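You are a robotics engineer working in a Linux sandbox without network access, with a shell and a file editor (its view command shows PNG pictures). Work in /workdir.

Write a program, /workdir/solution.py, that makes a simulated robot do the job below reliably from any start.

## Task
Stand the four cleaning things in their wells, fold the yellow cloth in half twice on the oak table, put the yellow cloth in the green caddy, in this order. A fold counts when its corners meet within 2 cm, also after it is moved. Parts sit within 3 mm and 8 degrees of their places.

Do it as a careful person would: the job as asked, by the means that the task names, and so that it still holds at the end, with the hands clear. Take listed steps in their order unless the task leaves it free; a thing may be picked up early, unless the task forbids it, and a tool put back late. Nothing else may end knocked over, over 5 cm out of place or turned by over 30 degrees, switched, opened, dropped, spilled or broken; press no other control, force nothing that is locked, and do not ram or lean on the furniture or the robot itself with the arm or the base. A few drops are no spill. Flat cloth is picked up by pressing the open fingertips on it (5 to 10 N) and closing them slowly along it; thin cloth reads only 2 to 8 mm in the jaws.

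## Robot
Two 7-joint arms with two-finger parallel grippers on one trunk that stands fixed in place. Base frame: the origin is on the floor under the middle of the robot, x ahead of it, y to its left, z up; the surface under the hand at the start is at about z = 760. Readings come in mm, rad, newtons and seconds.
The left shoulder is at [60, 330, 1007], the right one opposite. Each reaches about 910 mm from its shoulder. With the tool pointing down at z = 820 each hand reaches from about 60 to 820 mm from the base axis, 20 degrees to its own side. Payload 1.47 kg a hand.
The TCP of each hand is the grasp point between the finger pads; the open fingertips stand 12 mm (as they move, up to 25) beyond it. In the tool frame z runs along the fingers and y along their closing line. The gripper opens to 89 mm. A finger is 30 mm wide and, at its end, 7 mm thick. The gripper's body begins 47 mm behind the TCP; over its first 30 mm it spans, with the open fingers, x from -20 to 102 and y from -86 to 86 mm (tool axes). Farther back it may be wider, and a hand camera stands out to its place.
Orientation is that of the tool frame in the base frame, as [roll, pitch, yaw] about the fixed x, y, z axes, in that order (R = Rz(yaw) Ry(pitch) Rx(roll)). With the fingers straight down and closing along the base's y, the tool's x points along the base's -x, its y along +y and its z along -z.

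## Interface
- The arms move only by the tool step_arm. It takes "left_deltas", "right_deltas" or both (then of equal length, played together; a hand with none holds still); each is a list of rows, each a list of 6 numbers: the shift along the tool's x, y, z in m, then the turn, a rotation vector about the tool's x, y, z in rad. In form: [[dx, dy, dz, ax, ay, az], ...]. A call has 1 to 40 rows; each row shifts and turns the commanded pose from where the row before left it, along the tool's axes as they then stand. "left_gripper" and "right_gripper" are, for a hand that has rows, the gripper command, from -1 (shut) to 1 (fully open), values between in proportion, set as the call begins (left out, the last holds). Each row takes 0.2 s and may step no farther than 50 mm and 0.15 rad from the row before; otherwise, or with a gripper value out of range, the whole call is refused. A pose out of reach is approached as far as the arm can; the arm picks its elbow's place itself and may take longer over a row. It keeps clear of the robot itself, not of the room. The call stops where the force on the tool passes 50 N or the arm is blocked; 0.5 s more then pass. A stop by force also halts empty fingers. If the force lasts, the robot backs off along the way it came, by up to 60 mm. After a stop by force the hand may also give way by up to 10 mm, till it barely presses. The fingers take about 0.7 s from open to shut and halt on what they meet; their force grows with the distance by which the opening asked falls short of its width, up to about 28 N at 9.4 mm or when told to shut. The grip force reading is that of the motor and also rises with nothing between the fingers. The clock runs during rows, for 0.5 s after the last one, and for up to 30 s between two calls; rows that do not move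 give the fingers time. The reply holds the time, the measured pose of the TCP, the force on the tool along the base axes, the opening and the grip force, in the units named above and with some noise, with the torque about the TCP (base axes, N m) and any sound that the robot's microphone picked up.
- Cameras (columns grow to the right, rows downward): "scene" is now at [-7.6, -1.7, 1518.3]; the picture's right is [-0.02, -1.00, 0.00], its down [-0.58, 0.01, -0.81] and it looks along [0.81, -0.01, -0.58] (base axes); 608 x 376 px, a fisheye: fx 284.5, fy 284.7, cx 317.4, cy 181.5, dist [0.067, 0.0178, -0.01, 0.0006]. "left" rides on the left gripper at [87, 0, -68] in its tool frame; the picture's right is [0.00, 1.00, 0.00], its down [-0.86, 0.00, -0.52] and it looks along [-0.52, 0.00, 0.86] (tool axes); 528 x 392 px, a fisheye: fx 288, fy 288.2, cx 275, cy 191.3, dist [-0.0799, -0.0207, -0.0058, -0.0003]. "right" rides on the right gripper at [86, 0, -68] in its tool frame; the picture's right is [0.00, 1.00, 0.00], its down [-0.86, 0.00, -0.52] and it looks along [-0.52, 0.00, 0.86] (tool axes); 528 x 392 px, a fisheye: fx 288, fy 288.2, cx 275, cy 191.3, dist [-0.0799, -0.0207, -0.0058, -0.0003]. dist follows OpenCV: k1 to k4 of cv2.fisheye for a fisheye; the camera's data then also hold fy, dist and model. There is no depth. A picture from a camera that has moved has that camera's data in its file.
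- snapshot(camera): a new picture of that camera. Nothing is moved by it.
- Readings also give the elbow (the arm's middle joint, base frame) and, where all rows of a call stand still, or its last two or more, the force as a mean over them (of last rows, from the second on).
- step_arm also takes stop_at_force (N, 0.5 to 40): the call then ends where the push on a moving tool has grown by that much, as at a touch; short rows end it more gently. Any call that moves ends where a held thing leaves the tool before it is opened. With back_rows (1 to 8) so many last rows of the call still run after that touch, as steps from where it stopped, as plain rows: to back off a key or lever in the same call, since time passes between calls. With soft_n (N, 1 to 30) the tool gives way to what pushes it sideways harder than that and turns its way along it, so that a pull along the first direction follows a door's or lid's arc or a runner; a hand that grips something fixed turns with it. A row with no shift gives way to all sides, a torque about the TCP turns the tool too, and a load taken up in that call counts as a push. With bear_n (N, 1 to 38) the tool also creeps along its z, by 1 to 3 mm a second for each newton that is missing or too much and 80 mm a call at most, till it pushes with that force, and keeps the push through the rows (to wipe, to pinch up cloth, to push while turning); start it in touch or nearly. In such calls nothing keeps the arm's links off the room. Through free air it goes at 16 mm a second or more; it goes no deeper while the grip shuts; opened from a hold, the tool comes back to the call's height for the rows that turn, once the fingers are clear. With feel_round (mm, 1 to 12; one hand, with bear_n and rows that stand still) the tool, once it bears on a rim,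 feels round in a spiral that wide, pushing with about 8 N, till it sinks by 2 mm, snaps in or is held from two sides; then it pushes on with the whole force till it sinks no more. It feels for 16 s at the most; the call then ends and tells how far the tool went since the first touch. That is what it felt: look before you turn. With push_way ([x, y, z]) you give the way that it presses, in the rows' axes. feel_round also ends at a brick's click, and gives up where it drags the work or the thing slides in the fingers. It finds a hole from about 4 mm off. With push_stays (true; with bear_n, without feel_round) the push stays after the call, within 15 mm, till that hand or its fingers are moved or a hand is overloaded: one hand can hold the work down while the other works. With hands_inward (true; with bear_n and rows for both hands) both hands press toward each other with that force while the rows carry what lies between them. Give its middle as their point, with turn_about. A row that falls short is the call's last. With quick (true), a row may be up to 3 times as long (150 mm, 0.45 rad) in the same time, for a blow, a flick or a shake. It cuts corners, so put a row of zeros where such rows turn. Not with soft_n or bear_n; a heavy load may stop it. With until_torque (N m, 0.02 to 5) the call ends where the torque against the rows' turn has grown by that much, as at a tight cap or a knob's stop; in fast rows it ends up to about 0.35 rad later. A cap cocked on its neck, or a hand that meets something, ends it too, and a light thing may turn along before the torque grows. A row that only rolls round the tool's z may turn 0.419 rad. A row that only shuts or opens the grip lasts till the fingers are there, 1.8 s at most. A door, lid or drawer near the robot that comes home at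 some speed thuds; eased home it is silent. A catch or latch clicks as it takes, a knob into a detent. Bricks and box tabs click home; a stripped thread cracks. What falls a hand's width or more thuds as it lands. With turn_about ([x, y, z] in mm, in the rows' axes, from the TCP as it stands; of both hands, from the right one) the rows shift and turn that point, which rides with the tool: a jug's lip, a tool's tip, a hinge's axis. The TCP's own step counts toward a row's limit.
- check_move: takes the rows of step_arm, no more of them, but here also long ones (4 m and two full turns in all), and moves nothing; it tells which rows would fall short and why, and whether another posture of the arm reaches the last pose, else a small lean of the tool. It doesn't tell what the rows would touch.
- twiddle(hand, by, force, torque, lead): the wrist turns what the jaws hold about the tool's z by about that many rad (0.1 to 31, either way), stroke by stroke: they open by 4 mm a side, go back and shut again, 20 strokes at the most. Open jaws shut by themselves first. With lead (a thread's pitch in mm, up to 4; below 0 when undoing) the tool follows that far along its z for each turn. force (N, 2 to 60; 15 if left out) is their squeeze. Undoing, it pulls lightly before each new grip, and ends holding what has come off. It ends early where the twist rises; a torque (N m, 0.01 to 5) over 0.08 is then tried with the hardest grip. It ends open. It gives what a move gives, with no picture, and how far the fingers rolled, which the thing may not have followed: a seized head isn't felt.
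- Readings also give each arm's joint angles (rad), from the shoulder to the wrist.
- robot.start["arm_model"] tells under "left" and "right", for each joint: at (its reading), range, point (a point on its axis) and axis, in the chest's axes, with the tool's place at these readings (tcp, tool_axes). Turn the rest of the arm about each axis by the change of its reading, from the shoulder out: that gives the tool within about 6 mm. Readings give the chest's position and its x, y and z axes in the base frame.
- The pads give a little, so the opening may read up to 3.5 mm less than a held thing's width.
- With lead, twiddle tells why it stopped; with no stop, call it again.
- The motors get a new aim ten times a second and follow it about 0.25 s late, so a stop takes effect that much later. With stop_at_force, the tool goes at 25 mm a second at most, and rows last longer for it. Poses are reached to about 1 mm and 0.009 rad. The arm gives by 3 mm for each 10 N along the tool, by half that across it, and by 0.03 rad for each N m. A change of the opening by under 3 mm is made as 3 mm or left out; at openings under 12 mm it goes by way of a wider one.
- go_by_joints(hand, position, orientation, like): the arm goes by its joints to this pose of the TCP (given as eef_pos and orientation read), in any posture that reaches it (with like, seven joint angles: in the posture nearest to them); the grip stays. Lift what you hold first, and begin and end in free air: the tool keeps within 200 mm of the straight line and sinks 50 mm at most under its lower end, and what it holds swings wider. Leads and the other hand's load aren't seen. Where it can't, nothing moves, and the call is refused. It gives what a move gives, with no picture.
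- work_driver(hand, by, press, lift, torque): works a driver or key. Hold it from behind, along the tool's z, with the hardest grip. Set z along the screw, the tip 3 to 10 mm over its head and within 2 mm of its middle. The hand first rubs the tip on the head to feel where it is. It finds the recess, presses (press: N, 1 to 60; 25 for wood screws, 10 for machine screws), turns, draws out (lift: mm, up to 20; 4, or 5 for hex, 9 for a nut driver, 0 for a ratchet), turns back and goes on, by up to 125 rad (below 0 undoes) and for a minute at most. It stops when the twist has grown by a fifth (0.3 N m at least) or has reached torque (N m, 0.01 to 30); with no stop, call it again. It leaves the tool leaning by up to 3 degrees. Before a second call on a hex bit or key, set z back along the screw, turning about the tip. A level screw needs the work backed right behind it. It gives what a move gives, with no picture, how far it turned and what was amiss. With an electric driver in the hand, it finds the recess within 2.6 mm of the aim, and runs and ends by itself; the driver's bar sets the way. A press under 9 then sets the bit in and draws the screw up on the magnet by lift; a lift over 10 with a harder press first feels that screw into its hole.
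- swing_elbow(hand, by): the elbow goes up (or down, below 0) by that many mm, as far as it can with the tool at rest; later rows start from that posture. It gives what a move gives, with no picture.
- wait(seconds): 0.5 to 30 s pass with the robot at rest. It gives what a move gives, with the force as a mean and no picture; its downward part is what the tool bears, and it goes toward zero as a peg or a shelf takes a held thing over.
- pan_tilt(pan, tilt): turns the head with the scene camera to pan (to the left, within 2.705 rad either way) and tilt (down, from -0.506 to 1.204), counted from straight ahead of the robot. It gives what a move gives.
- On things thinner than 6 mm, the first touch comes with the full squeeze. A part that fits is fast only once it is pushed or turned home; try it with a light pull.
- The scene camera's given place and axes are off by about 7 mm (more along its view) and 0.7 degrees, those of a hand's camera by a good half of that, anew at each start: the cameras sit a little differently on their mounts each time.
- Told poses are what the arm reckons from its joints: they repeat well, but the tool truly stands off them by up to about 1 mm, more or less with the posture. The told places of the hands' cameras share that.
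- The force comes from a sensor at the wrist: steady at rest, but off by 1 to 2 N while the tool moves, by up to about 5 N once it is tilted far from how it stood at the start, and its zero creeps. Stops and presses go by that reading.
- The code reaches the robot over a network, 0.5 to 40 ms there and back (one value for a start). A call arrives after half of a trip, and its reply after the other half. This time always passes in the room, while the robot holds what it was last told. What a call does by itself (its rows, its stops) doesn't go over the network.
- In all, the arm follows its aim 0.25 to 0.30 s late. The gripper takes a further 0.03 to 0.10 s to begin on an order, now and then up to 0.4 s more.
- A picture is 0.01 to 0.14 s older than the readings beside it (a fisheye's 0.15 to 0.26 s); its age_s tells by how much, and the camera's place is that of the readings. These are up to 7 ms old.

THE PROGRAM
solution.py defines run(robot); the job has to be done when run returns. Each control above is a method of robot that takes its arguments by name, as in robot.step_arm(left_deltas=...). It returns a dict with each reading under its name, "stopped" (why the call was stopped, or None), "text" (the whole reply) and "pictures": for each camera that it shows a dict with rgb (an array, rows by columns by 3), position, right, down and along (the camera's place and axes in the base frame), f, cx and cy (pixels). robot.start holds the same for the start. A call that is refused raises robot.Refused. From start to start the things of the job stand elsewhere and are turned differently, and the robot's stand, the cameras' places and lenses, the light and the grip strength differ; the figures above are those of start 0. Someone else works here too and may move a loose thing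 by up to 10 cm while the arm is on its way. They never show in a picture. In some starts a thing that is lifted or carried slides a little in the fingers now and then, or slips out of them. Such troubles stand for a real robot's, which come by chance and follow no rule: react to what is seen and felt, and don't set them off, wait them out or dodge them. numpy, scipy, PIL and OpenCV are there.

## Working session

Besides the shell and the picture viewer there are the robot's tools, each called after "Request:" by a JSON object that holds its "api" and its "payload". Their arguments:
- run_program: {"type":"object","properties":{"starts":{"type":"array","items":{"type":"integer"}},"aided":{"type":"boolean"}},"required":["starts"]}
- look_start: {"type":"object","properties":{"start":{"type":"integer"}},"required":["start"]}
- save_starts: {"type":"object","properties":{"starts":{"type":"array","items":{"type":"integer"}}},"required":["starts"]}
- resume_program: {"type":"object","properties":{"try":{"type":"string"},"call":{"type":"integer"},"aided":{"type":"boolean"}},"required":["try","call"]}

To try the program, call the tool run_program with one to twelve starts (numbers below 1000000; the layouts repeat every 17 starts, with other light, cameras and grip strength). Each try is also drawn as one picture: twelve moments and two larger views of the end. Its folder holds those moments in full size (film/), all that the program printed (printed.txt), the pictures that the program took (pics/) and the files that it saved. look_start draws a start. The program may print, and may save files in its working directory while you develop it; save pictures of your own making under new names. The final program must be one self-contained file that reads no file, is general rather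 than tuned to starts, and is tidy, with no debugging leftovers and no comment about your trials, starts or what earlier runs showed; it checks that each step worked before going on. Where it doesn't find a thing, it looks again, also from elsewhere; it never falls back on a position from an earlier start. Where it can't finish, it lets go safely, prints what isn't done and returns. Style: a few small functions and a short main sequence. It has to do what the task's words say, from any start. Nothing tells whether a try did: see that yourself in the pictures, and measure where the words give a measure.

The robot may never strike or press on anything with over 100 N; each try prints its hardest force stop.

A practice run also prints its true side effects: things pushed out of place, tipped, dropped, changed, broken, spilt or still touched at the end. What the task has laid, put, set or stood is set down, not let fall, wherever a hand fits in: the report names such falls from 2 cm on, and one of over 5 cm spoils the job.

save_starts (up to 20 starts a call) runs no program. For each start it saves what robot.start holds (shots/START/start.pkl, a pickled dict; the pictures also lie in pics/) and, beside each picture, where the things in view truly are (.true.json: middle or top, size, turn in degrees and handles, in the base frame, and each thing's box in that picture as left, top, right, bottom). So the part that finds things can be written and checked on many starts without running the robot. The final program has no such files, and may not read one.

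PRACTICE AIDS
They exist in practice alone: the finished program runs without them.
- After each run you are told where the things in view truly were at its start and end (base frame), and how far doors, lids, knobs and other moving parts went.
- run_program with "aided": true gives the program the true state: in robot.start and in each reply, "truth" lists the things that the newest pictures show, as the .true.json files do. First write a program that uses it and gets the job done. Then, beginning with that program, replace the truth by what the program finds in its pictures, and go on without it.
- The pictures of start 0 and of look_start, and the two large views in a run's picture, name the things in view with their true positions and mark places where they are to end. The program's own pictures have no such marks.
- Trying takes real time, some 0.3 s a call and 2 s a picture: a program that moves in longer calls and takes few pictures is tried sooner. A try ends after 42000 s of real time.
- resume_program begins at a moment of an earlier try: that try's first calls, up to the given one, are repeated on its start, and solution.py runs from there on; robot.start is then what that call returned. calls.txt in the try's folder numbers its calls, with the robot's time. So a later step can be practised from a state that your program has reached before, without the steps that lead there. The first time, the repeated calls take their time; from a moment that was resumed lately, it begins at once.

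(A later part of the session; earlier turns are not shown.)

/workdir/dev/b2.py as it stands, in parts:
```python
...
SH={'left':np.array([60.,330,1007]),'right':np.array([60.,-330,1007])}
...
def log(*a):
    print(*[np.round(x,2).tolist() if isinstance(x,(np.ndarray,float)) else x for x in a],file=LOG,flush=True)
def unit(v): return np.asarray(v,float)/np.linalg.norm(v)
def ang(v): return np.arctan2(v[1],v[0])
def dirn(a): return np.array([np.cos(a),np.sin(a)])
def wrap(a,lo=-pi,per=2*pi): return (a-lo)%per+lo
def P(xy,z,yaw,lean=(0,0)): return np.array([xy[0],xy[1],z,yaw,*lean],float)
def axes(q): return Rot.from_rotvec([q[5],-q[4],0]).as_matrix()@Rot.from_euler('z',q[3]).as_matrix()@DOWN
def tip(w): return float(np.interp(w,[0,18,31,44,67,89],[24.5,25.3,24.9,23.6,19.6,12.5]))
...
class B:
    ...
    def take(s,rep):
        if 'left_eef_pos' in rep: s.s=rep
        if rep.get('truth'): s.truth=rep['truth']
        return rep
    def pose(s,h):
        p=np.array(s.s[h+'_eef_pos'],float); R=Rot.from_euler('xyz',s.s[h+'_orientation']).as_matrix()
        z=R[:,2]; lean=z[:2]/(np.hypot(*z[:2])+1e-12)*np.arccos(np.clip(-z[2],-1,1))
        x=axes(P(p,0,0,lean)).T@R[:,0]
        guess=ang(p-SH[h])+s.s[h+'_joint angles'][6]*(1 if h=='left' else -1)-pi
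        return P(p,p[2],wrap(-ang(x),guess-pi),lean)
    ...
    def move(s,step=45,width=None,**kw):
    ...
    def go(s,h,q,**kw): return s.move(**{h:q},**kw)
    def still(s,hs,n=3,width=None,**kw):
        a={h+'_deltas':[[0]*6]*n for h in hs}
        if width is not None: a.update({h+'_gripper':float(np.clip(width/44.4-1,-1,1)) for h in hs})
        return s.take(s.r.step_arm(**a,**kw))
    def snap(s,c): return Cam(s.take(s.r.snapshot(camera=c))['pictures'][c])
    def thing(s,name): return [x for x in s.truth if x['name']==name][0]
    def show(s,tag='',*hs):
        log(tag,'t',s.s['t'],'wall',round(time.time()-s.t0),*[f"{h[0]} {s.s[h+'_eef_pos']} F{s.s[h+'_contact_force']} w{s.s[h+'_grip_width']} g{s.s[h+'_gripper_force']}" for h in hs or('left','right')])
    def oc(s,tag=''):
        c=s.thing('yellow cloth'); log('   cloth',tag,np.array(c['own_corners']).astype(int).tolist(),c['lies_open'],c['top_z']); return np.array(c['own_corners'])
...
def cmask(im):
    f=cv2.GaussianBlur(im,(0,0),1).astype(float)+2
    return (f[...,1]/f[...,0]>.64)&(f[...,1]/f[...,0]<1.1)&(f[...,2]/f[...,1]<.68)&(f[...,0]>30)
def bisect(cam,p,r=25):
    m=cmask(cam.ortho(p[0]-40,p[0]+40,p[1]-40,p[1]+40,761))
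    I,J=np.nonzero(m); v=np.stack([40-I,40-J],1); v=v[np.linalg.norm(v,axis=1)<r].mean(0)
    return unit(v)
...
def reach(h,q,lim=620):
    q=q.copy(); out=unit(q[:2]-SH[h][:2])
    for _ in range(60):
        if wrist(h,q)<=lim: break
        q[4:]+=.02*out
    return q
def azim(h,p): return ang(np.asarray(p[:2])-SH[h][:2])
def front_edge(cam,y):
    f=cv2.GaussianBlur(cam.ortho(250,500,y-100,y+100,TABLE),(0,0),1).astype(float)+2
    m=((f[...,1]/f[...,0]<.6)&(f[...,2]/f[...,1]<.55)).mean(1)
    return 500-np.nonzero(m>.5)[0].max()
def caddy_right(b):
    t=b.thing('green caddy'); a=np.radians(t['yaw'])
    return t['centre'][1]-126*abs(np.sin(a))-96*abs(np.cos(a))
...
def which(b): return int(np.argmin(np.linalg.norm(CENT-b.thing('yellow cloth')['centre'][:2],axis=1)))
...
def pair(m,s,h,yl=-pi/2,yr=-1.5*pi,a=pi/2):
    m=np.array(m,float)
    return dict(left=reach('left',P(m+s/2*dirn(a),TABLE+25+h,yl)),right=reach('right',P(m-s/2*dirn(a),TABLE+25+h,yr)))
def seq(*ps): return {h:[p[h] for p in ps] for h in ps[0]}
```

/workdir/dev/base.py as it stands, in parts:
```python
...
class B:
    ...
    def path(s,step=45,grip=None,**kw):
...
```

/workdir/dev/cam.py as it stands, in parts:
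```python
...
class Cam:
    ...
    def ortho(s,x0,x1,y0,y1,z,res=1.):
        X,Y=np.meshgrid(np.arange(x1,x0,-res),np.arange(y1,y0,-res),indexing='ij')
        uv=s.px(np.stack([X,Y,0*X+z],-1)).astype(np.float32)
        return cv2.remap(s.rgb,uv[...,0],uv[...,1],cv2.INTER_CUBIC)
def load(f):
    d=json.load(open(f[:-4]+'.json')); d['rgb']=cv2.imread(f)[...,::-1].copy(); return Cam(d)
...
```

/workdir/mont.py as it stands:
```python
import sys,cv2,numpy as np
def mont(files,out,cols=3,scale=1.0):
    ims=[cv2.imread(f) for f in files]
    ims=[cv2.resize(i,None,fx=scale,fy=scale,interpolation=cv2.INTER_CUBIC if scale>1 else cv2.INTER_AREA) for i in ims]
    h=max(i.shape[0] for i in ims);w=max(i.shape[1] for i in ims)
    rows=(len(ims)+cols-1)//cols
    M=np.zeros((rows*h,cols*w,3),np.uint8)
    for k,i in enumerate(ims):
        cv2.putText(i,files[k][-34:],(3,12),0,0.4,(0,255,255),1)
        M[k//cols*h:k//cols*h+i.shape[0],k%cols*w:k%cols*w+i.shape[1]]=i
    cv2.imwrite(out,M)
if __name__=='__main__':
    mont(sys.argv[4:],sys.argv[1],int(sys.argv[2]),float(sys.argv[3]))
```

```bash
cd /workdir; python - <<'E'
import sys,json,glob; sys.path.insert(0,'dev')
from cam import *
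for s in range(17):
    f=f'shots/{s}/pics/000_scene.png'
    c=load(f); T=json.load(open(f[:-4]+'.true.json'))
    if isinstance(T,dict): T=T.get('things',T)
    d={}
    for t in T: d.setdefault(t['name'],t)
    if s==0: print([t for t in T if 'cloth' not in t['name'] and 'tester' not in t['name']])
    t=d['green caddy']; a=np.radians(t['yaw']); cr=t['centre'][1]-126*abs(np.sin(a))-96*abs(np.cos(a)); cn=t['centre'][0]-126*abs(np.cos(a))-96*abs(np.sin(a))
    ft=d.get('fan tester')
    print(s,'caddy',np.round(t['centre'][:2]),round(t['yaw']),'right',round(cr),'near',round(cn),'tester',np.round(ft['centre'][:2]) if ft else None,'xe~',round(ft['centre'][0]-353) if ft else None,'cloth',np.round(d['yellow cloth']['centre'][:2]))
E
```

```text
[{'name': 'green caddy', 'centre': [556.0, 246.0, 773.0], 'size': [252.0, 192.0, 26.0], 'yaw': -87.0, 'tilt': 0, 'foot_top_z': [760.0, 786.0], 'box': [190, 242, 279, 303]}, {'name': 'screen spray', 'centre': [718.0, 230.0, 818.0], 'size': [36.0, 36.0, 116.0], 'yaw': 180.0, 'tilt': 0, 'foot_top_z': [760.0, 876.0], 'box': [242, 213, 255, 241]}, {'name': 'alcohol bottle', 'centre': [601.0, 478.0, 805.0], 'size': [30.0, 30.0, 90.0], 'yaw': -126.0, 'tilt': 0, 'foot_top_z': [760.0, 850.0], 'box': [166, 241, 181, 264]}, {'name': 'swab tube', 'centre': [761.0, 455.0, 804.0], 'size': [25.0, 25.0, 88.0], 'yaw': 131.0, 'tilt': 0, 'foot_top_z': [760.0, 848.0], 'box': [187, 209, 198, 231]}, {'name': 'lens brush', 'centre': [615.0, 419.0, 805.0], 'size': [21.0, 21.0, 90.0], 'yaw': -114.0, 'tilt': 0, 'foot_top_z': [760.0, 850.0], 'box': [184, 240, 197, 260]}, {'name': 'green caddy', 'top': [557.0, 217.0, 764.0], 'size': [186.0, 184.0], 'yaw': -87.0}, {'name': 'mains connector', 'centre': [765.0, 173.0, 767.0], 'size': [25.0, 15.0, 47.0], 'yaw': 0.0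, 'tilt': 90, 'foot_top_z': [760.0, 775.0], 'box': [260, 224, 272, 230]}]
0 caddy [556. 246.] -87 right 115 near 454 tester [791.  50.] xe~ 438 cloth [ 586. -190.]
1 caddy [561. 137.] 74 right -11 near 434 tester [791.  50.] xe~ 438 cloth [ 640. -189.]
2 caddy [591.  18.] -105 right -129 near 466 tester None xe~ None cloth [ 547. -363.]
3 caddy [554. 147.] -94 right 15 near 449 tester [740.   0.] xe~ 387 cloth [ 502. -245.]
4 caddy [454. 161.] -90 right 35 near 358 tester [690.   0.] xe~ 337 cloth [ 473. -270.]
5 caddy [532. 247.] -172 right 134 near 394 tester [741.  50.] xe~ 388 cloth [547. -99.]
6 caddy [534.  80.] -98 right -58 near 421 tester [740. -50.] xe~ 387 cloth [ 468. -270.]
7 caddy [597.  51.] -94 right -81 near 492 tester None xe~ None cloth [ 598. -306.]
8 caddy [640. 100.] -86 right -32 near 535 tester None xe~ None cloth [ 684. -161.]
9 caddy [589.  88.] -104 right -57 near 465 tester [790.   0.] xe~ 437 cloth [ 632. -227.]
10 caddy [552. 147.] -91 right 19 near 454 tester [790.   0.] xe~ 437 cloth [ 577. -186.]
11 caddy [575. 162.] 114 right 8 near 436 tester None xe~ None cloth [ 594. -161.]
12 caddy [568. -21.] -81 right -160 near 453 tester None xe~ None cloth [ 608. -329.]
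13 caddy [546.   8.] -89 right -120 near 448 tester [ 740. -100.] xe~ 387 cloth [ 590. -317.]
14 caddy [554.   6.] 180 right -90 near 428 tester None xe~ None cloth [ 550. -303.]
15 caddy [571.  46.] -87 right -85 near 469 tester [790. -50.] xe~ 437 cloth [ 579. -235.]
16 caddy [585. 153.] -90 right 27 near 489 tester None xe~ None cloth [ 564. -162.]
```

```bash
cd /workdir; cat > dev/e7.py <<'E'
def pinch2(b,h,q,w,mode):
    up=tip(w)*np.cos(np.hypot(*q[4:]))+15*np.sin(np.hypot(*q[4:]))
    b.go(h,P(q,TABLE+up+7,q[3],q[4:]),width=w)
    b.go(h,P(q,TABLE+up-8,q[3],q[4:]),stop_at_force=2,step=4); b.show('touch',h)
    dn=lambda mm:[[*map(float,axes(q).T@[0,0,-mm/1000]),0,0,0]]
    if mode=='plain':
        b.take(b.r.step_arm(**{h+'_deltas':dn(2)})); b.show(' press',h)
        for ww in (w*.55,0): b.still([h],1,width=ww); b.show(' close',h)
    else:
        b.still([h],2,bear_n=6); b.show(' press',h); b.still([h],2,bear_n=6,width=0); b.show(' close',h)
    b.take(b.r.step_arm(**{h+'_deltas':dn(-12)})); b.show(' held',h)
def tipof(cam,p,d,r=50,z=762):
    m=cmask(cam.ortho(p[0]-r,p[0]+r,p[1]-r,p[1]+r,z,.5)); m=cv2.morphologyEx(m.astype(np.uint8),cv2.MORPH_OPEN,np.ones((5,5)))
    I,J=np.nonzero(m); v=np.stack([r-I*.5,r-J*.5],1); s=v@d
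    return p[:2]+v[s<s.min()+1.5].mean(0)
def top(b,c):
    y=b.pose('right')[3]; yaw=-.15 if y>-pi/2 else -pi
    b.go('right',reach('right',P(c,1000,yaw,-.4*dirn(yaw))),width=0); return b.snap('right')
def gaps(b,tag):
    o=b.oc(tag); log('   gaps 03 12 01 23 max',[round(float(np.linalg.norm(o[i]-o[j]))) for i,j in((0,3),(1,2),(0,1),(2,3))],round(float(np.linalg.norm(o[:,None]-o,axis=2).max())),'t',b.s['t']); return o
def spread(b,inset,w,mode,lean):
    c=np.array(b.thing('yellow cloth')['centre']); yl=caddy_right(b)-45
    b.move(right=P(c,1000,-.1,(-.4,0)),left=P([400,200],1050,-1.2),width=0)
    cam=b.snap('right'); oc=b.oc(); xe=front_edge(cam,c[1]); log('xe',xe,'yl',yl)
    if np.linalg.norm(oc[3][:2]-SH['left'][:2])>706:
        d=bisect(cam,oc[3]); yaw=wrap(ang(d),-2*pi); p=oc[3][:2]+5*d
        b.go('right',reach('right',P(p,860,yaw),640),width=36); pinch2(b,'right',P(p,0,yaw),36,mode)
        gy=min(c[1]+160,yl); goal=np.array([min(p[0],60+np.sqrt(680**2-(330-gy)**2)),gy]); y2=-pi/2; log('goal',goal)
        b.go('right',[P(p,850,yaw),P(goal-[0,30],840,y2),P(goal,790,y2)],step=25)
        b.still(['right'],1,width=30); b.go('right',P(goal,880,y2))
        cam=top(b,c+[0,40,0]); oc=b.oc()
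    Q={}
    for h,k in(('left',3),('right',2)):
        d=bisect(cam,oc[k]); p=oc[k][:2]+inset*d
        yaw=min(wrap(ang(d),-1.5*pi),azim(h,p)-.1) if h=='left' else max(wrap(ang(d),-2.5*pi),azim(h,p)-2*pi+.15)
        Q[h]=P(p,860,yaw,lean*dirn(yaw)); log(h,'d',d,Q[h])
    b.move(**Q,width=w)
    for h in Q: pinch2(b,h,Q[h],w,mode); b.snap(h)
    return xe,yl
def release(b,w=25):
    b.still(SH,1,width=w); b.snap('left'); b.snap('right'); gaps(b,'opened')
    b.move(**{h:reach(h,b.pose(h)+[0,0,50,0,0,0]) for h in SH},step=15); b.snap('left'); b.snap('right'); gaps(b,'risen')
def run(robot):
    b=B(robot); st=which(b)
    inset,w,mode,lean={4:(0,36,'plain',0),5:(3,36,'plain',0),10:(0,30,'bear',0),12:(3,30,'bear',0),0:(-3,30,'plain',0),6:(8,30,'plain',.3)}[st]
    robot.pan_tilt(pan=-.35,tilt=.85)
    xe,yl=spread(b,inset,w,mode,lean)
    y=min(yl-140,-120); H=295
    b.move(**seq({h:reach(h,b.pose(h)+[0,0,90,0,0,0]) for h in SH},pair([xe+60,y],250,H)),step=30); b.oc()
    s=250; f0=(b.s['right_contact_force'][1]-b.s['left_contact_force'][1])/2
    while s<320:
        s+=7; b.move(**pair([xe+60,y],s,H)); f=(b.s['right_contact_force'][1]-b.s['left_contact_force'][1])/2-f0
        if f>.6: break
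    s-=10; log('span',s,f); b.snap('scene'); b.snap('left'); b.snap('right'); gaps(b,'hang')
    S=lambda *pts:seq(*[pair([xe+x,y],s,h) for x,h in pts])
    b.move(**S((-50,H),(-50,80),(60,40),(200,40),(270,90)),step=30); b.snap('scene'); o=gaps(b,'laid')
    def over(back,hh,o):
        a=ang(o[0]-o[1]); m=(o[0]+o[1])[:2]/2
        return pair(m+back*dirn(a-pi/2),s,hh,a=a)
    b.move(**seq(over(150,125,o),over(70,65,o)),step=20); b.snap('left'); b.snap('right'); o=gaps(b,'half')
    b.move(**seq(over(20,25,o),over(0,6,o)),step=12); b.show('at'); b.snap('scene'); gaps(b,'down')
    release(b)
    b.go('left',P([400,150],950,-1.2)); cam=top(b,[xe+110,y]); b.snap('scene'); o=gaps(b,'FOLD1')
    # second fold
    u=unit((o[1]-o[0])[:2]); v=np.array([-u[1],u[0]])
    M=tipof(cam,o[0][:2]+147*v,unit(u-v)); M2=tipof(cam,o[1][:2]+147*v,unit(-u-v)); log('M',M,M2)
    d=unit(u-v); pr=M+10*d; yr=wrap(ang(d),-2*pi)
    b.go('right',reach('right',P(pr,850,yr),640),width=40); pinch2(b,'right',P(pr,0,yr),40,mode); b.snap('right')
    b.go('right',P(pr+3*v,800,-pi,(-.15,-.0)))
    o=b.oc(); d=unit(u+v); k=max((0,3),key=lambda i:o[i][:2]@d); pl=(o[0]+o[3])[:2]/2; pl=pl+d*((o[k][:2]-pl)@d+3)
    yl_=min(ang(d),azim('left',pl)-.1); log('left',pl,yl_)
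    b.go('left',P(pl,860,yl_),width=44); pinch2(b,'left',P(pl,0,yl_),44,mode); b.snap('left'); b.snap('scene'); o=gaps(b,'held2')
    s2=np.linalg.norm(pr-pl)+3; x0=pl[0]
    def two(p,hh,v=np.array([1.,0])):
        return dict(left=reach('left',P(p,TABLE+25+hh,min(yl_,azim('left',p)-.15),(.1,-.1))),right=reach('right',P(p+s2*v,TABLE+25+hh,-pi,(-.15,0))))
    shift=max(0,330-np.sqrt(770**2-(x0-60)**2)-o[1][1]); log('shift',shift)
    if shift>0:
        b.move(**seq(two(pl-[0,10],60),two(pl+[0,shift-40],110)),step=20); b.snap('scene'); o=gaps(b,'dragged')
    def over2(back,hh,o):
        T=(o[1]+o[2])[:2]/2; return two(T+[0,back],hh)
    b.move(**seq(over2(230,90,o),over2(150,125,o),over2(70,65,o)),step=20); b.snap('left'); cam=b.snap('right'); o=gaps(b,'half2')
    T=(o[1]+o[2])[:2]/2; M2=tipof(cam,T+[147,0],unit([-1,1])); v=unit(M2-T); log('M2',M2)
    b.move(**seq(two(T+[3,20],28,v),two(T+[3,0],9,v)),step=12); b.show('at'); b.snap('scene'); gaps(b,'down2')
    release(b)
    b.go('left',P([400,150],950,-1.2)); cam=top(b,T+[70,70]); b.snap('scene'); o=gaps(b,'FOLD2')
E
cat dev/b2.py dev/cam.py dev/e7.py > solution.py; python -c "import ast;ast.parse(open('solution.py').read())"; rm -f log.txt
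```

```text
(no output)
```

Request:
{"api": "run_program", "payload": {"starts": [4,5,10,12,0,6], "aided": true}}

```text
start 4: the program crashed; ended at 36 s after 15 calls; force stops 0; side effects: none; picture: runs/009_start4/film.png
truly, at the start (base frame, mm): green caddy middle [454.0, 161.0, 773.0], turned -90.0 degrees; screen spray middle [701.0, 235.0, 818.0], turned 43.0 degrees; alcohol bottle middle [397.0, 371.0, 805.0], turned -63.0 degrees; swab tube middle [456.0, 377.0, 804.0], turned -136.0 degrees; lens brush middle [696.0, 388.0, 805.0], turned -99.0 degrees; yellow cloth middle [473.0, -270.0, 777.0], its own corners [[504.0, -208.0, 761.0], [432.0, -256.0, 761.0], [405.0, -385.0, 761.0], [579.0, -250.0, 761.0]], 27% lying open; green caddy top [454.0, 132.0, 764.0], turned -90.0 degrees; mains connector middle [665.0, 123.0, 767.0], turned 0.0 degrees; fan tester switch middle [655.0, 8.0, 788.0], turned to -9.0 degrees (shut -9.0, open 9.0); fan tester middle [690.0, 0.0, 776.0], turned -90.0 degrees; load switch middle [779.0, 131.0, 818.0], turned to -9.0 degrees (shut -9.0, open 9.0)
truly, at the end (base frame, mm): green caddy middle [454.0, 161.0, 773.0], turned -90.0 degrees; screen spray middle [701.0, 235.0, 818.0], turned 43.0 degrees; alcohol bottle middle [397.0, 371.0, 805.0], turned -63.0 degrees; swab tube middle [456.0, 377.0, 804.0], turned -136.0 degrees; lens brush middle [696.0, 388.0, 805.0], turned -99.0 degrees; yellow cloth middle [476.0, -269.0, 776.0], its own corners [[504.0, -208.0, 761.0], [432.0, -256.0, 761.0], [405.0, -385.0, 761.0], [582.0, -238.0, 761.0]], 28% lying open; green caddy top [454.0, 132.0, 764.0], turned -90.0 degrees; fan tester switch middle [655.0, 8.0, 788.0], turned to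 -9.0 degrees (shut -9.0, open 9.0); fan tester middle [690.0, 0.0, 776.0], turned -90.0 degrees; base cover middle [791.0, -319.0, 800.0], turned -94.0 degrees; mains connector middle [665.0, 123.0, 767.0], turned 0.0 degrees; power brick middle [791.0, -325.0, 780.0], turned -94.0 degrees; cross screwdriver middle [853.0, -211.0, 773.0], turned -29.0 degrees; fan tester battery middle [732.0, 0.0, 771.0], turned -90.0 degrees; parts dish middle [665.0, -540.0, 770.0], turned -90.0 degrees
truly, parts that move: fan tester switch turns from -9 (shut) to 9 (open) degrees: -9 at the start, -9 to -9 on the way, -9 at the end; load switch turns from -9 (shut) to 9 (open) degrees: -9 at the start, -9 to -9 on the way, -9 at the end; blower rotor turns from 0 (shut) to 360 (open) degrees: 0 at the start, 0 to 0 on the way, 0 at the end; current dial turns from 0 (shut) to 240 (open) degrees: -0 at the start, -0 to -0 on the way, -0 at the end; quiet fan rotor turns from 0 (shut) to 360 (open) degrees: 0 at the start, 0 to 0 on the way, 0 at the end
solution.py:73: RuntimeWarning: Mean of empty slice.
  I,J=np.nonzero(m); v=np.stack([40-I,40-J],1); v=v[np.linalg.norm(v,axis=1)<r].mean(0)
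  ret = um.true_divide(
Traceback (most recent call last):
  File "solution.py", line 180, in run
    xe,yl=spread(b,inset,w,mode,lean)
          ~~~~~~^^^^^^^^^^^^^^^^^^^^^
  File "solution.py", line 170, in spread
    b.move(**Q,width=w)
    ~~~~~~^^^^^^^^^^^^^
  File "solution.py", line 37, in move
    n=max(1,*[int(np.ceil(max(np.linalg.norm((w[k+1]-w[k])[:3])/step,np.linalg.norm((w[k+1]-w[k])[3:])/0.135))) for w in ways.values()])
              ~~~^^^^^^^^^^^^^^^^^^^^^^^^^^^^^^^^^^^^^^^^^^^^^^^^^^^^^^^^^^^^^^^^^^^^^^^^^^^^^^^^^^^^^^^^^^^^^^
ValueError: cannot convert float NaN to integer

start 5: the program crashed; ended at 101 s after 76 calls; force stops 0; side effects: cc cloth is still touched; picture: runs/009_start5/film.png
truly, at the start (base frame, mm): green caddy middle [532.0, 247.0, 773.0], turned -172.0 degrees; screen spray middle [577.0, 442.0, 818.0], turned 170.0 degrees; alcohol bottle middle [724.0, 472.0, 805.0], turned -3.0 degrees; swab tube middle [482.0, 467.0, 804.0], turned 84.0 degrees; lens brush middle [716.0, 394.0, 805.0], turned -84.0 degrees; yellow cloth middle [547.0, -99.0, 777.0], its own corners [[581.0, -36.0, 768.0], [516.0, -81.0, 761.0], [515.0, -222.0, 761.0], [649.0, -79.0, 762.0]], 25% lying open; green caddy top [503.0, 243.0, 764.0], turned -172.0 degrees; fan tester switch middle [705.0, 58.0, 788.0], turned to -9.0 degrees (shut -9.0, open 9.0); fan tester middle [741.0, 50.0, 776.0], turned -90.0 degrees; mains connector middle [715.0, 173.0, 767.0], turned 0.0 degrees; fan tester battery middle [782.0, 50.0, 771.0], turned -90.0 degrees; current dial middle [827.0, 123.0, 825.0], turned to -0.0 degrees (shut 0.0, open 240.0)
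truly, at the end (base frame, mm): green caddy middle [532.0, 247.0, 773.0], turned -172.0 degrees; screen spray middle [577.0, 442.0, 818.0], turned 170.0 degrees; swab tube middle [482.0, 467.0, 804.0], turned 84.0 degrees; lens brush middle [716.0, 394.0, 805.0], turned -84.0 degrees; yellow cloth middle [476.0, -76.0, 771.0], its own corners [[435.0, 71.0, 761.0], [442.0, -220.0, 761.0], [450.0, -213.0, 776.0], [453.0, 42.0, 771.0]], 38% lying open; green caddy top [503.0, 243.0, 764.0], turned -172.0 degrees; fan tester switch middle [705.0, 58.0, 788.0], turned to -9.0 degrees (shut -9.0, open 9.0); fan tester middle [741.0, 50.0, 776.0], turned -90.0 degrees; mains connector middle [715.0, 173.0, 767.0], turned 0.0 degrees; fan tester battery middle [782.0, 50.0, 771.0], turned -90.0 degrees; current dial middle [827.0, 123.0, 825.0], turned to -0.0 degrees (shut 0.0, open 240.0); load switch middle [829.0, 181.0, 818.0], turned to -9.0 degrees (shut -9.0, open 9.0); load tester middle [864.0, 150.0, 789.0], turned -90.0 degrees; quiet fan middle [919.0, -74.0, 765.0], turned 93.0 degrees
truly, parts that move: fan tester switch turns from -9 (shut) to 9 (open) degrees: -9 at the start, -9 to -9 on the way, -9 at the end; current dial turns from 0 (shut) to 240 (open) degrees: -0 at the start, -0 to -0 on the way, -0 at the end; load switch turns from -9 (shut) to 9 (open) degrees: -9 at the start, -9 to -9 on the way, -9 at the end; quiet fan rotor turns from 0 (shut) to 360 (open) degrees: 0 at the start, 0 to 0 on the way, 0 at the end
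Traceback (most recent call last):
  File "solution.py", line 215, in run
    T=(o[1]+o[2])[:2]/2; M2=tipof(cam,T+[147,0],unit([-1,1])); v=unit(M2-T); log('M2',M2)
                            ~~~~~^^^^^^^^^^^^^^^^^^^^^^^^^^^^
  File "solution.py", line 148, in tipof
    return p[:2]+v[s<s.min()+1.5].mean(0)
                     ~~~~~^^
ValueError: zero-size array to reduction operation minimum which has no identity

start 10: the program crashed; ended at 88 s after 58 calls; force stops 0; side effects: none; picture: runs/009_start10/film.png
truly, at the start (base frame, mm): green caddy middle [552.0, 147.0, 773.0], turned -91.0 degrees; screen spray middle [729.0, 434.0, 818.0], turned 142.0 degrees; alcohol bottle middle [712.0, 151.0, 805.0], turned 37.0 degrees; swab tube middle [567.0, 341.0, 804.0], turned -79.0 degrees; lens brush middle [691.0, 222.0, 805.0], turned -98.0 degrees; yellow cloth middle [577.0, -186.0, 776.0], its own corners [[580.0, -130.0, 769.0], [535.0, -189.0, 761.0], [580.0, -310.0, 761.0], [661.0, -107.0, 761.0]], 27% lying open; green caddy top [551.0, 118.0, 764.0], turned -91.0 degrees; fan tester switch middle [755.0, 8.0, 788.0], turned to -9.0 degrees (shut -9.0, open 9.0); fan tester middle [790.0, 0.0, 776.0], turned -90.0 degrees
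truly, at the end (base frame, mm): green caddy middle [552.0, 147.0, 773.0], turned -91.0 degrees; screen spray middle [729.0, 434.0, 818.0], turned 142.0 degrees; alcohol bottle middle [712.0, 151.0, 805.0], turned 37.0 degrees; swab tube middle [567.0, 341.0, 804.0], turned -79.0 degrees; lens brush middle [691.0, 222.0, 805.0], turned -98.0 degrees; yellow cloth middle [487.0, -208.0, 766.0], its own corners [[419.0, -377.0, 734.0], [472.0, -266.0, 765.0], [482.0, -178.0, 775.0], [446.0, -254.0, 763.0]], 31% lying open; oak table top [970.0, -370.0, 760.0], turned -90.0 degrees; green caddy top [551.0, 118.0, 764.0], turned -91.0 degrees; fan tester switch middle [755.0, 8.0, 788.0], turned to -9.0 degrees (shut -9.0, open 9.0); fan tester middle [790.0, 0.0, 776.0], turned -90.0 degrees; fan tester battery middle [832.0, 0.0, 771.0], turned -90.0 degrees; mains connector middle [765.0, 123.0, 767.0], turned 0.0 degrees; base cover middle [891.0, -319.0, 800.0], turned -94.0 degrees; cross screwdriver middle [953.0, -211.0, 773.0], turned -29.0 degrees; power brick middle [891.0, -325.0, 780.0], turned -94.0 degrees; current dial middle [877.0, 73.0, 825.0], turned to -0.0 degrees (shut 0.0, open 240.0)
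truly, parts that move: fan tester switch turns from -9 (shut) to 9 (open) degrees: -9 at the start, -9 to -9 on the way, -9 at the end; current dial turns from 0 (shut) to 240 (open) degrees: -0 at the start, -0 to -0 on the way, -0 at the end; load switch turns from -9 (shut) to 9 (open) degrees: -9 at the start, -9 to -9 on the way, -9 at the end
Traceback (most recent call last):
  File "solution.py", line 199, in run
    M=tipof(cam,o[0][:2]+147*v,unit(u-v)); M2=tipof(cam,o[1][:2]+147*v,unit(-u-v)); log('M',M,M2)
  File "solution.py", line 148, in tipof
    return p[:2]+v[s<s.min()+1.5].mean(0)
                     ~~~~~^^
ValueError: zero-size array to reduction operation minimum which has no identity

start 12: the program crashed; ended at 77 s after 59 calls; force stops 0; side effects: cc cloth is still touched; picture: runs/009_start12/film.png
truly, at the start (base frame, mm): green caddy middle [568.0, -21.0, 773.0], turned -81.0 degrees; screen spray middle [751.0, 321.0, 818.0], turned 107.0 degrees; alcohol bottle middle [546.0, 352.0, 805.0], turned 34.0 degrees; swab tube middle [536.0, 206.0, 804.0], turned 127.0 degrees; lens brush middle [669.0, 215.0, 805.0], turned -100.0 degrees; yellow cloth middle [608.0, -329.0, 776.0], its own corners [[602.0, -260.0, 770.0], [571.0, -327.0, 761.0], [608.0, -451.0, 764.0], [700.0, -263.0, 761.0]], 27% lying open; green caddy top [573.0, -50.0, 764.0], turned -81.0 degrees; fan tester switch middle [755.0, -42.0, 788.0], turned to -9.0 degrees (shut -9.0, open 9.0)
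truly, at the end (base frame, mm): green caddy middle [568.0, -21.0, 773.0], turned -81.0 degrees; screen spray middle [751.0, 321.0, 818.0], turned 107.0 degrees; alcohol bottle middle [546.0, 352.0, 805.0], turned 34.0 degrees; swab tube middle [536.0, 206.0, 804.0], turned 127.0 degrees; lens brush middle [669.0, 215.0, 805.0], turned -100.0 degrees; yellow cloth middle [491.0, -415.0, 797.0], its own corners [[419.0, -507.0, 677.0], [468.0, -453.0, 763.0], [532.0, -345.0, 982.0], [532.0, -489.0, 761.0]], 25% lying open; oak table top [970.0, -420.0, 760.0], turned -90.0 degrees; green caddy top [573.0, -50.0, 764.0], turned -81.0 degrees; cross screwdriver middle [505.0, -830.0, 775.0], turned -88.0 degrees; base cover middle [891.0, -369.0, 800.0], turned -94.0 degrees; parts dish middle [765.0, -590.0, 770.0], turned -90.0 degrees; cover screw middle [615.0, -738.0, 799.0], turned -94.0 degrees; power brick middle [891.0, -375.0, 780.0], turned -94.0 degrees; fan tester switch middle [755.0, -42.0, 788.0], turned to -9.0 degrees (shut -9.0, open 9.0); fan tester middle [790.0, -50.0, 776.0], turned -90.0 degrees; cross screwdriver middle [953.0, -261.0, 773.0], turned -29.0 degrees
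truly, parts that move: fan tester switch turns from -9 (shut) to 9 (open) degrees: -9 at the start, -9 to -9 on the way, -9 at the end; blower rotor turns from 0 (shut) to 360 (open) degrees: 0 at the start, 0 to 0 on the way, 0 at the end; current dial turns from 0 (shut) to 240 (open) degrees: -0 at the start, -0 to -0 on the way, -0 at the end; quiet fan rotor turns from 0 (shut) to 360 (open) degrees: 0 at the start, 0 to 0 on the way, 0 at the end
Traceback (most recent call last):
  File "solution.py", line 199, in run
    M=tipof(cam,o[0][:2]+147*v,unit(u-v)); M2=tipof(cam,o[1][:2]+147*v,unit(-u-v)); log('M',M,M2)
  File "solution.py", line 148, in tipof
    return p[:2]+v[s<s.min()+1.5].mean(0)
                     ~~~~~^^
ValueError: zero-size array to reduction operation minimum which has no identity

start 0: the program crashed; ended at 108 s after 83 calls; force stops 0; side effects: cc cloth is still touched; picture: runs/009_start0/film.png
truly, at the start (base frame, mm): green caddy middle [556.0, 246.0, 773.0], turned -87.0 degrees; screen spray middle [718.0, 230.0, 818.0], turned 180.0 degrees; alcohol bottle middle [601.0, 478.0, 805.0], turned -126.0 degrees; swab tube middle [761.0, 455.0, 804.0], turned 131.0 degrees; lens brush middle [615.0, 419.0, 805.0], turned -114.0 degrees; yellow cloth middle [586.0, -190.0, 775.0], its own corners [[614.0, -122.0, 767.0], [551.0, -170.0, 761.0], [543.0, -313.0, 761.0], [700.0, -167.0, 762.0]], 27% lying open; green caddy top [557.0, 217.0, 764.0], turned -87.0 degrees; fan tester switch middle [755.0, 58.0, 788.0], turned to -9.0 degrees (shut -9.0, open 9.0); fan tester middle [791.0, 50.0, 776.0], turned -90.0 degrees; mains connector middle [765.0, 173.0, 767.0], turned 0.0 degrees; fan tester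 battery middle [832.0, 50.0, 771.0], turned -90.0 degrees
truly, at the end (base frame, mm): green caddy middle [556.0, 246.0, 773.0], turned -87.0 degrees; alcohol bottle middle [601.0, 478.0, 805.0], turned -126.0 degrees; yellow cloth middle [509.0, -238.0, 769.0], its own corners [[411.0, -149.0, 709.0], [431.0, -277.0, 761.0], [565.0, -372.0, 763.0], [492.0, -345.0, 761.0]], 32% lying open; fan tester switch middle [755.0, 58.0, 788.0], turned to -9.0 degrees (shut -9.0, open 9.0); fan tester middle [791.0, 50.0, 776.0], turned -90.0 degrees; fan tester battery middle [832.0, 50.0, 771.0], turned -90.0 degrees; mains connector middle [765.0, 173.0, 767.0], turned 0.0 degrees; base cover middle [891.0, -269.0, 800.0], turned -94.0 degrees; power brick middle [891.0, -275.0, 780.0], turned -94.0 degrees; cross screwdriver middle [953.0, -161.0, 773.0], turned -29.0 degrees
truly, parts that move: fan tester switch turns from -9 (shut) to 9 (open) degrees: -9 at the start, -9 to -9 on the way, -9 at the end; quiet fan rotor turns from 0 (shut) to 360 (open) degrees: 0 at the start, 0 to 0 on the way, 0 at the end; blower rotor turns from 0 (shut) to 360 (open) degrees: 0 at the start, 0 to 0 on the way, 0 at the end; current dial turns from 0 (shut) to 240 (open) degrees: -0 at the start, -0 to -0 on the way, -0 at the end; load switch turns from -9 (shut) to 9 (open) degrees: -9 at the start, -9 to -9 on the way, -9 at the end
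Traceback (most recent call last):
  File "solution.py", line 215, in run
    T=(o[1]+o[2])[:2]/2; M2=tipof(cam,T+[147,0],unit([-1,1])); v=unit(M2-T); log('M2',M2)
                            ~~~~~^^^^^^^^^^^^^^^^^^^^^^^^^^^^
  File "solution.py", line 148, in tipof
    return p[:2]+v[s<s.min()+1.5].mean(0)
                     ~~~~~^^
ValueError: zero-size array to reduction operation minimum which has no identity

start 6: the program crashed; ended at 91 s after 73 calls; force stops 0; side effects: cc cloth is still touched; picture: runs/009_start6/film.png
truly, at the start (base frame, mm): green caddy middle [534.0, 80.0, 773.0], turned -98.0 degrees; screen spray middle [402.0, 386.0, 818.0], turned -33.0 degrees; alcohol bottle middle [500.0, 369.0, 805.0], turned 42.0 degrees; swab tube middle [550.0, 303.0, 804.0], turned 35.0 degrees; lens brush middle [695.0, 321.0, 805.0], turned -124.0 degrees; yellow cloth middle [468.0, -270.0, 774.0], its own corners [[474.0, -204.0, 768.0], [436.0, -270.0, 761.0], [483.0, -402.0, 761.0], [534.0, -187.0, 761.0]], 27% lying open; green caddy top [529.0, 51.0, 764.0], turned -98.0 degrees; fan tester switch middle [705.0, -42.0, 788.0], turned to -9.0 degrees (shut -9.0, open 9.0); fan tester middle [740.0, -50.0, 776.0], turned -90.0 degrees; mains connector middle [715.0, 74.0, 767.0], turned 0.0 degrees; fan tester battery middle [782.0, -50.0, 771.0], turned -90.0 degrees; current dial middle [827.0, 23.0, 825.0], turned to -0.0 degrees (shut 0.0, open 240.0)
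truly, at the end (base frame, mm): green caddy middle [534.0, 80.0, 773.0], turned -98.0 degrees; screen spray middle [402.0, 386.0, 818.0], turned -33.0 degrees; yellow cloth middle [477.0, -311.0, 785.0], its own corners [[490.0, -304.0, 761.0], [439.0, -365.0, 785.0], [538.0, -323.0, 824.0], [565.0, -346.0, 772.0]], 17% lying open; green caddy top [529.0, 51.0, 764.0], turned -98.0 degrees; base cover middle [841.0, -368.0, 800.0], turned -94.0 degrees; power brick middle [841.0, -374.0, 780.0], turned -94.0 degrees; parts dish middle [715.0, -590.0, 770.0], turned -90.0 degrees; fan tester middle [740.0, -50.0, 776.0], turned -90.0 degrees; cross screwdriver middle [903.0, -260.0, 773.0], turned -29.0 degrees; fan tester battery middle [782.0, -50.0, 771.0], turned -90.0 degrees; large blower middle [929.0, -393.0, 773.0], turned -93.0 degrees; quiet fan middle [919.0, -174.0, 765.0], turned 93.0 degrees
truly, parts that move: fan tester switch turns from -9 (shut) to 9 (open) degrees: -9 at the start, -9 to -9 on the way, -9 at the end; current dial turns from 0 (shut) to 240 (open) degrees: -0 at the start, -0 to -0 on the way, -0 at the end; load switch turns from -9 (shut) to 9 (open) degrees: -9 at the start, -9 to -9 on the way, -9 at the end; blower rotor turns from 0 (shut) to 360 (open) degrees: 0 at the start, 0 to 0 on the way, 0 at the end; quiet fan rotor turns from 0 (shut) to 360 (open) degrees: 0 at the start, 0 to 0 on the way, 0 at the end
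Traceback (most recent call last):
  File "solution.py", line 215, in run
    T=(o[1]+o[2])[:2]/2; M2=tipof(cam,T+[147,0],unit([-1,1])); v=unit(M2-T); log('M2',M2)
                            ~~~~~^^^^^^^^^^^^^^^^^^^^^^^^^^^^
  File "solution.py", line 148, in tipof
    return p[:2]+v[s<s.min()+1.5].mean(0)
                     ~~~~~^^
ValueError: zero-size array to reduction operation minimum which has no identity
```

```bash
cd /workdir; for s in 4 10 12 0 6; do echo == $s; grep -v cloth runs/009_start$s/log.txt | sed 's/ wall [0-9]*//' | head -19|cut -c1-150; done; echo == 5;  sed 's/ wall [0-9]*//' runs/009_start5/log.txt
```

```text
== 4
xe 334 yl -10.0
touch t 17.6 r [574.4, -250.6, 786.2] F[-0.1, -0.9, 0.9] w35.9 g0.1
 press t 18.3 r [574.7, -250.7, 786.1] F[-1.1, -0.9, 3.7] w35.9 g0.1
 close t 19.3 r [575.2, -251.3, 786.7] F[-0.7, -1.1, 5.3] w20.3 g0.8
 close t 24.9 r [574.8, -251.2, 786.2] F[0.0, -1.0, 4.3] w1.5 g0.8
 held t 26.2 r [573.9, -250.7, 795.6] F[-0.4, -0.5, -0.3] w0.0 g22.5
goal [574.09, -110.0]
left d [nan, nan] [nan, nan, 860.0, nan, nan, nan]
right d [0.87, 0.48] [405.0, -385.0, 860.0, -5.78, 0.0, 0.0]
== 10
xe 430 yl -25.66
touch t 15.4 r [658.7, -109.8, 786.1] F[0.0, -0.2, 0.8] w36.0 g0.5
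 press t 16.4 r [658.8, -109.8, 785.7] F[0.4, 0.5, 5.5] w36.0 g0.1
 close t 22.1 r [659.0, -109.9, 785.7] F[-0.6, -0.5, 6.0] w0.0 g13.4
 held t 22.8 r [658.6, -110.1, 793.4] F[-0.1, 0.4, -0.1] w0.0 g13.4
goal [639.37, -26.0]
left d [-0.76, -0.65] [667.0, -98.0, 860.0, -2.44, -0.0, -0.0]
right d [0.23, 0.97] [580.0, -311.0, 860.0, -4.94, 0.0, 0.0]
SHORT left [-19.7, 21.8, 14.4, 0.09, 0.0, 0.0] 
SHORT right [0.5, 7.3, 8.0, 0.26, -0.03, -0.0] 
SHORT left [-16.1, 18.0, 61.37, 0.07, 0.0, -0.0] 
SHORT left [-14.0, 14.8, 57.77, 0.05, 0.01, -0.0] 
touch t 40.6 l [653.0, -83.2, 834.7] F[0.0, 0.2, 0.1] w30.0 g0.1
 press t 41.5 l [652.6, -83.2, 829.0] F[0.3, 0.5, 0.0] w30.0 g0.1
 close t 42.8 l [653.0, -83.3, 823.3] F[0.3, 0.3, -0.1] w0.0 g22.6
 held t 43.7 l [652.5, -83.2, 834.8] F[0.5, 0.3, 0.0] w0.0 g22.6
touch t 45.9 r [580.1, -311.1, 786.0] F[0.1, 0.3, 0.9] w30.0 g0.1
 press t 46.8 r [580.1, -311.0, 785.6] F[-0.1, 0.3, 5.0] w30.0 g0.1
 close t 48.1 r [580.8, -311.5, 785.3] F[0.4, 0.0, 6.8] w1.9 g28.0
== 12
xe 432 yl -205.47
touch t 15.3 r [697.1, -266.4, 785.7] F[-0.1, 0.3, 0.8] w36.0 g0.0
 press t 16.2 r [698.0, -266.8, 785.2] F[-0.8, -0.4, 4.2] w36.0 g0.2
 close t 17.6 r [698.2, -266.8, 785.4] F[-1.0, -0.8, 6.0] w0.0 g21.5
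 held t 18.3 r [696.6, -266.4, 792.5] F[-0.1, -0.1, -0.1] w0.0 g21.9
goal [479.14, -205.47]
left d [-0.46, -0.89] [706.62, -259.66, 860.0, -2.05, -0.0, -0.0]
right d [0.63, 0.77] [609.9, -448.68, 860.0, -5.4, 0.0, 0.0]
SHORT left [-98.72, 147.56, 60.0, 0.27, -0.0, 0.0] 
SHORT right [-0.3, 44.58, 38.3, 0.63, 0.12, -0.0] 
SHORT left [-97.72, 147.56, 127.67, 0.27, -0.0, -0.0] 
SHORT left [-97.22, 145.36, 136.57, 0.26, 0.0, -0.0] 
touch t 32.7 l [609.4, -114.3, 913.5] F[0.1, 0.1, -0.2] w30.0 g0.1
 press t 33.6 l [609.2, -114.5, 907.7] F[0.1, 0.0, 0.2] w30.0 g0.0
 close t 34.9 l [609.1, -114.9, 901.9] F[0.2, 0.1, 0.0] w0.0 g22.5
 held t 35.7 l [608.6, -114.1, 913.6] F[0.3, 0.3, -0.2] w0.0 g23.0
touch t 38.3 r [609.7, -448.7, 787.6] F[-0.1, 0.0, 0.7] w30.0 g0.0
 press t 39.3 r [610.2, -448.9, 787.0] F[-1.4, 0.8, 7.0] w30.4 g1.0
 close t 40.6 r [610.4, -448.4, 787.1] F[-0.4, 0.0, 5.2] w2.0 g28.1
== 0
xe 438 yl 70.15
touch t 10.9 r [695.3, -167.6, 786.3] F[0.1, 0.2, 1.3] w36.0 g0.0
 press t 11.6 r [695.4, -167.5, 786.1] F[-0.6, 0.3, 3.2] w36.0 g0.3
 close t 17.2 r [696.3, -168.6, 786.9] F[-0.2, -1.1, 4.2] w20.3 g1.0
 close t 22.7 r [695.8, -167.8, 786.3] F[0.3, -0.2, 3.1] w0.7 g0.1
 held t 23.4 r [695.3, -167.9, 795.2] F[0.0, 0.1, -0.4] w0.7 g0.0
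goal [636.89, -30.0]
left d [-0.85, -0.52] [705.56, -157.43, 860.0, -2.59, -0.0, -0.0]
right d [0.71, 0.71] [540.88, -315.12, 860.0, -5.5, 0.0, 0.0]
SHORT left [-66.66, 78.63, 41.5, 0.3, -0.0, -0.0] 
SHORT right [7.42, 26.92, 24.0, 0.39, 0.07, -0.0] 
SHORT left [-66.56, 77.93, 107.77, 0.3, -0.0, -0.0] 
SHORT left [-65.56, 76.53, 117.97, 0.29, 0.0, -0.0] 
touch t 38.4 l [640.0, -80.9, 894.9] F[0.1, 0.2, 0.3] w30.1 g0.0
 press t 39.4 l [640.0, -81.3, 893.5] F[0.3, -0.2, 0.2] w30.1 g0.1
 close t 40.3 l [640.1, -80.9, 893.3] F[0.0, 0.2, 0.1] w16.7 g0.0
 close t 41.2 l [640.1, -80.9, 893.3] F[0.0, 0.1, 0.0] w0.0 g22.8
 held t 42.1 l [639.1, -78.9, 904.3] F[0.2, 0.2, 0.1] w0.0 g22.6
touch t 44.7 r [540.8, -315.8, 785.2] F[-0.2, -0.1, 0.9] w30.1 g0.1
== 6
xe 379 yl -103.13
left d [-0.49, -0.87] [530.08, -193.97, 860.0, -2.08, -0.15, -0.26]
right d [0.16, 0.99] [484.26, -394.1, 860.0, -4.87, 0.05, 0.3]
touch t 19.6 l [530.3, -194.5, 788.1] F[0.2, 0.0, 0.5] w30.1 g0.1
 press t 20.4 l [530.4, -194.5, 788.1] F[-0.3, 0.4, 2.8] w30.1 g0.5
 close t 21.3 l [530.5, -194.7, 788.4] F[-0.7, 0.7, 3.8] w16.3 g0.3
 close t 22.2 l [530.5, -194.9, 787.7] F[-0.4, 0.2, 3.0] w0.3 g26.6
 held t 22.9 l [530.1, -194.4, 797.1] F[0.2, 0.0, 0.0] w0.0 g25.8
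touch t 25.3 r [484.8, -394.0, 788.0] F[-0.2, 0.1, 0.4] w30.1 g0.1
 press t 26.1 r [484.9, -394.0, 787.9] F[-1.4, 0.4, 4.7] w30.4 g0.6
 close t 27.7 r [485.2, -394.5, 788.2] F[0.8, 0.1, 3.8] w17.3 g0.1
 close t 29.1 r [484.0, -394.0, 787.9] F[-2.0, 0.4, 5.5] w0.6 g26.3
 held t 29.8 r [484.3, -394.0, 797.8] F[-0.2, 0.4, -0.2] w0.3 g26.2
STOPPED stopped in row 11 (right hand): the held thing left the tool; the commanded pose is now the measured one
span 310 0.05
   gaps 03 12 01 23 max [95, 143, 90, 46] 143 t 40.2
   gaps 03 12 01 23 max [96, 151, 89, 44] 151 t 45.7
SHORT left [33.36, 1.23, 51.3, -0.0, -0.15, 0.17] 
SHORT right [84.27, -47.07, 52.5, 0.01, 0.0, -0.0] 
== 5
   cloth  [[581, -36, 768], [516, -81, 761], [515, -222, 761], [649, -79, 762]] 0.25 813.0
xe 381 yl 89.4
touch t 12.0 r [644.3, -81.6, 785.2] F[-0.1, 0.0, 0.7] w36.0 g0.2
 press t 12.8 r [644.7, -80.9, 784.9] F[-0.1, 0.1, 2.9] w36.0 g0.1
 close t 13.9 r [646.4, -81.3, 785.4] F[0.0, -0.6, 4.0] w16.1 g0.8
 close t 15.2 r [645.0, -80.9, 784.9] F[0.4, 0.3, 2.6] w0.0 g17.5
 held t 15.9 r [644.3, -81.1, 793.9] F[-0.2, 0.0, -0.3] w0.0 g17.4
goal [644.62, 61.0]
   cloth  [[582, -38, 766], [516, -81, 761], [515, -222, 761], [651, -76, 762]] 0.25 813.0
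left d [-0.87, -0.5] [648.4, -77.5, 860.0, -2.62, -0.0, -0.0]
right d [0.51, 0.86] [516.53, -219.42, 860.0, -5.25, 0.0, 0.0]
touch t 33.1 l [648.9, -78.5, 784.6] F[-0.2, -0.2, 0.7] w36.0 g0.0
 press t 33.9 l [649.2, -78.5, 784.6] F[-0.7, -0.2, 2.7] w36.0 g1.0
 close t 35.0 l [649.4, -77.7, 785.5] F[-1.8, 1.2, 4.8] w18.3 g1.1
 close t 40.5 l [649.2, -77.7, 784.6] F[-0.8, 0.6, 4.2] w2.5 g8.0
 held t 41.2 l [648.9, -77.7, 794.0] F[-0.2, 0.0, -0.2] w2.5 g7.6
touch t 43.6 r [516.7, -218.9, 785.3] F[0.0, 0.0, 0.8] w36.0 g0.4
 press t 44.4 r [517.4, -218.8, 785.2] F[-1.0, -0.3, 3.6] w36.0 g0.1
 close t 49.9 r [517.7, -219.6, 785.9] F[0.7, -0.5, 4.3] w20.5 g0.5
 close t 55.4 r [517.3, -219.4, 785.5] F[0.0, -0.9, 3.7] w2.8 g4.9
 held t 56.1 r [516.0, -219.4, 794.9] F[-0.2, 0.1, -0.2] w2.8 g5.3
   cloth  [[456, 34, 807], [411, -224, 809], [441, -249, 1066], [433, 3, 1046]] 0.19 1069.0
span 268 1.35
   cloth hang [[443, 40, 805], [425, -225, 808], [441, -265, 1066], [434, 16, 1047]] 0.14 1070.0
   gaps 03 12 01 23 max [243, 262, 266, 282] 401 t 62.4
   cloth laid [[428, 42, 761], [428, -246, 762], [652, -258, 860], [644, 12, 841]] 0.78 864.0
   gaps 03 12 01 23 max [232, 245, 288, 271] 387 t 67.8
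   cloth half [[424, 43, 761], [430, -245, 762], [498, -240, 834], [492, 29, 817]] 0.44 840.0
   gaps 03 12 01 23 max [89, 99, 288, 270] 301 t 70.3
at t 72.7 l [425.2, 32.2, 792.5] F[1.0, -0.5, 3.8] w2.5 g8.0 r [429.7, -235.4, 791.1] F[-0.1, 0.3, 0.0] w2.8 g5.7
   cloth down [[420, 43, 761], [429, -244, 762], [430, -240, 776], [435, 29, 762]] 0.4 790.0
   gaps 03 12 01 23 max [21, 15, 287, 269] 287 t 72.7
   cloth opened [[419, 42, 761], [429, -244, 761], [439, -239, 773], [436, 24, 765]] 0.42 789.0
   gaps 03 12 01 23 max [25, 16, 286, 263] 286 t 73.6
   cloth risen [[419, 42, 761], [429, -244, 761], [436, -239, 776], [440, 18, 764]] 0.42 789.0
   gaps 03 12 01 23 max [32, 17, 286, 257] 286 t 75.0
   cloth FOLD1 [[419, 42, 761], [429, -244, 761], [436, -239, 776], [440, 18, 764]] 0.42 789.0
   gaps 03 12 01 23 max [32, 17, 286, 257] 286 t 79.8
M [530.09, 49.2] [538.89, -250.2]
touch t 84.0 r [522.4, 41.9, 784.9] F[-0.4, 0.3, 0.8] w40.0 g0.1
 press t 84.7 r [522.6, 42.1, 784.8] F[-1.1, -0.2, 3.2] w40.0 g0.3
 close t 86.4 r [523.9, 42.3, 785.6] F[-0.5, -0.4, 4.1] w20.8 g0.0
 close t 91.9 r [524.1, 42.0, 785.2] F[-0.4, -0.3, 4.1] w3.1 g3.2
 held t 92.7 r [522.4, 41.8, 794.7] F[-0.3, 0.0, -0.3] w2.8 g2.3
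   cloth  [[430, 72, 761], [442, -220, 761], [451, -213, 776], [451, 43, 765]] 0.38 803.0
left [455.54, 43.47] -0.75
SHORT left [-29.14, 54.53, 46.4, -0.24, -0.0, 0.0] 
SHORT left [-26.44, 50.13, 106.7, -0.22, -0.0, -0.0] 
SHORT left [-26.44, 50.33, 120.7, -0.22, 0.0, -0.0] 
touch t 97.2 l [429.1, 93.8, 896.3] F[0.1, -0.3, 0.0] w44.3 g0.1
 press t 98.0 l [429.2, 93.9, 894.1] F[-0.1, -0.3, 0.0] w44.3 g0.0
 close t 98.9 l [429.3, 93.9, 894.0] F[0.1, -0.4, 0.3] w24.5 g0.2
 close t 99.8 l [429.3, 93.9, 894.0] F[0.0, -0.2, 0.1] w0.0 g22.1
 held t 100.5 l [429.0, 93.9, 899.7] F[0.0, -0.2, -0.2] w0.0 g22.3
   cloth held2 [[430, 72, 761], [442, -220, 761], [451, -213, 776], [451, 43, 765]] 0.38 803.0
   gaps 03 12 01 23 max [36, 19, 292, 256] 292 t 100.5
shift 0
SHORT left [-17.9, 237.0, 48.9, 0.08, -0.09, 0.1] 
SHORT right [7.05, 182.5, -34.8, 0.0, -0.0, -0.0] 
   cloth half2 [[435, 71, 761], [442, -220, 761], [450, -213, 776], [453, 42, 771]] 0.38 816.0
   gaps 03 12 01 23 max [36, 18, 291, 255] 291 t 101.5
```

```bash
cd /workdir; ls runs/009_start5/pics/*.png | tr '\n' ' ' | sed 's/runs\/009_start5\/pics\///g'; python mont.py v/a.png 4 0.9 $(ls runs/009_start5/pics/*.png | sed -n 6,21p)
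```

```text
000_left.png 000_right.png 000_scene.png 004_right.png 019_right.png 029_left.png 038_right.png 045_scene.png 046_left.png 047_right.png 050_scene.png 052_left.png 053_right.png 055_scene.png 057_left.png 058_right.png 060_left.png 061_right.png 065_right.png 066_scene.png 076_right.png 086_left.png 087_scene.png 089_left.png 090_right.png 
```

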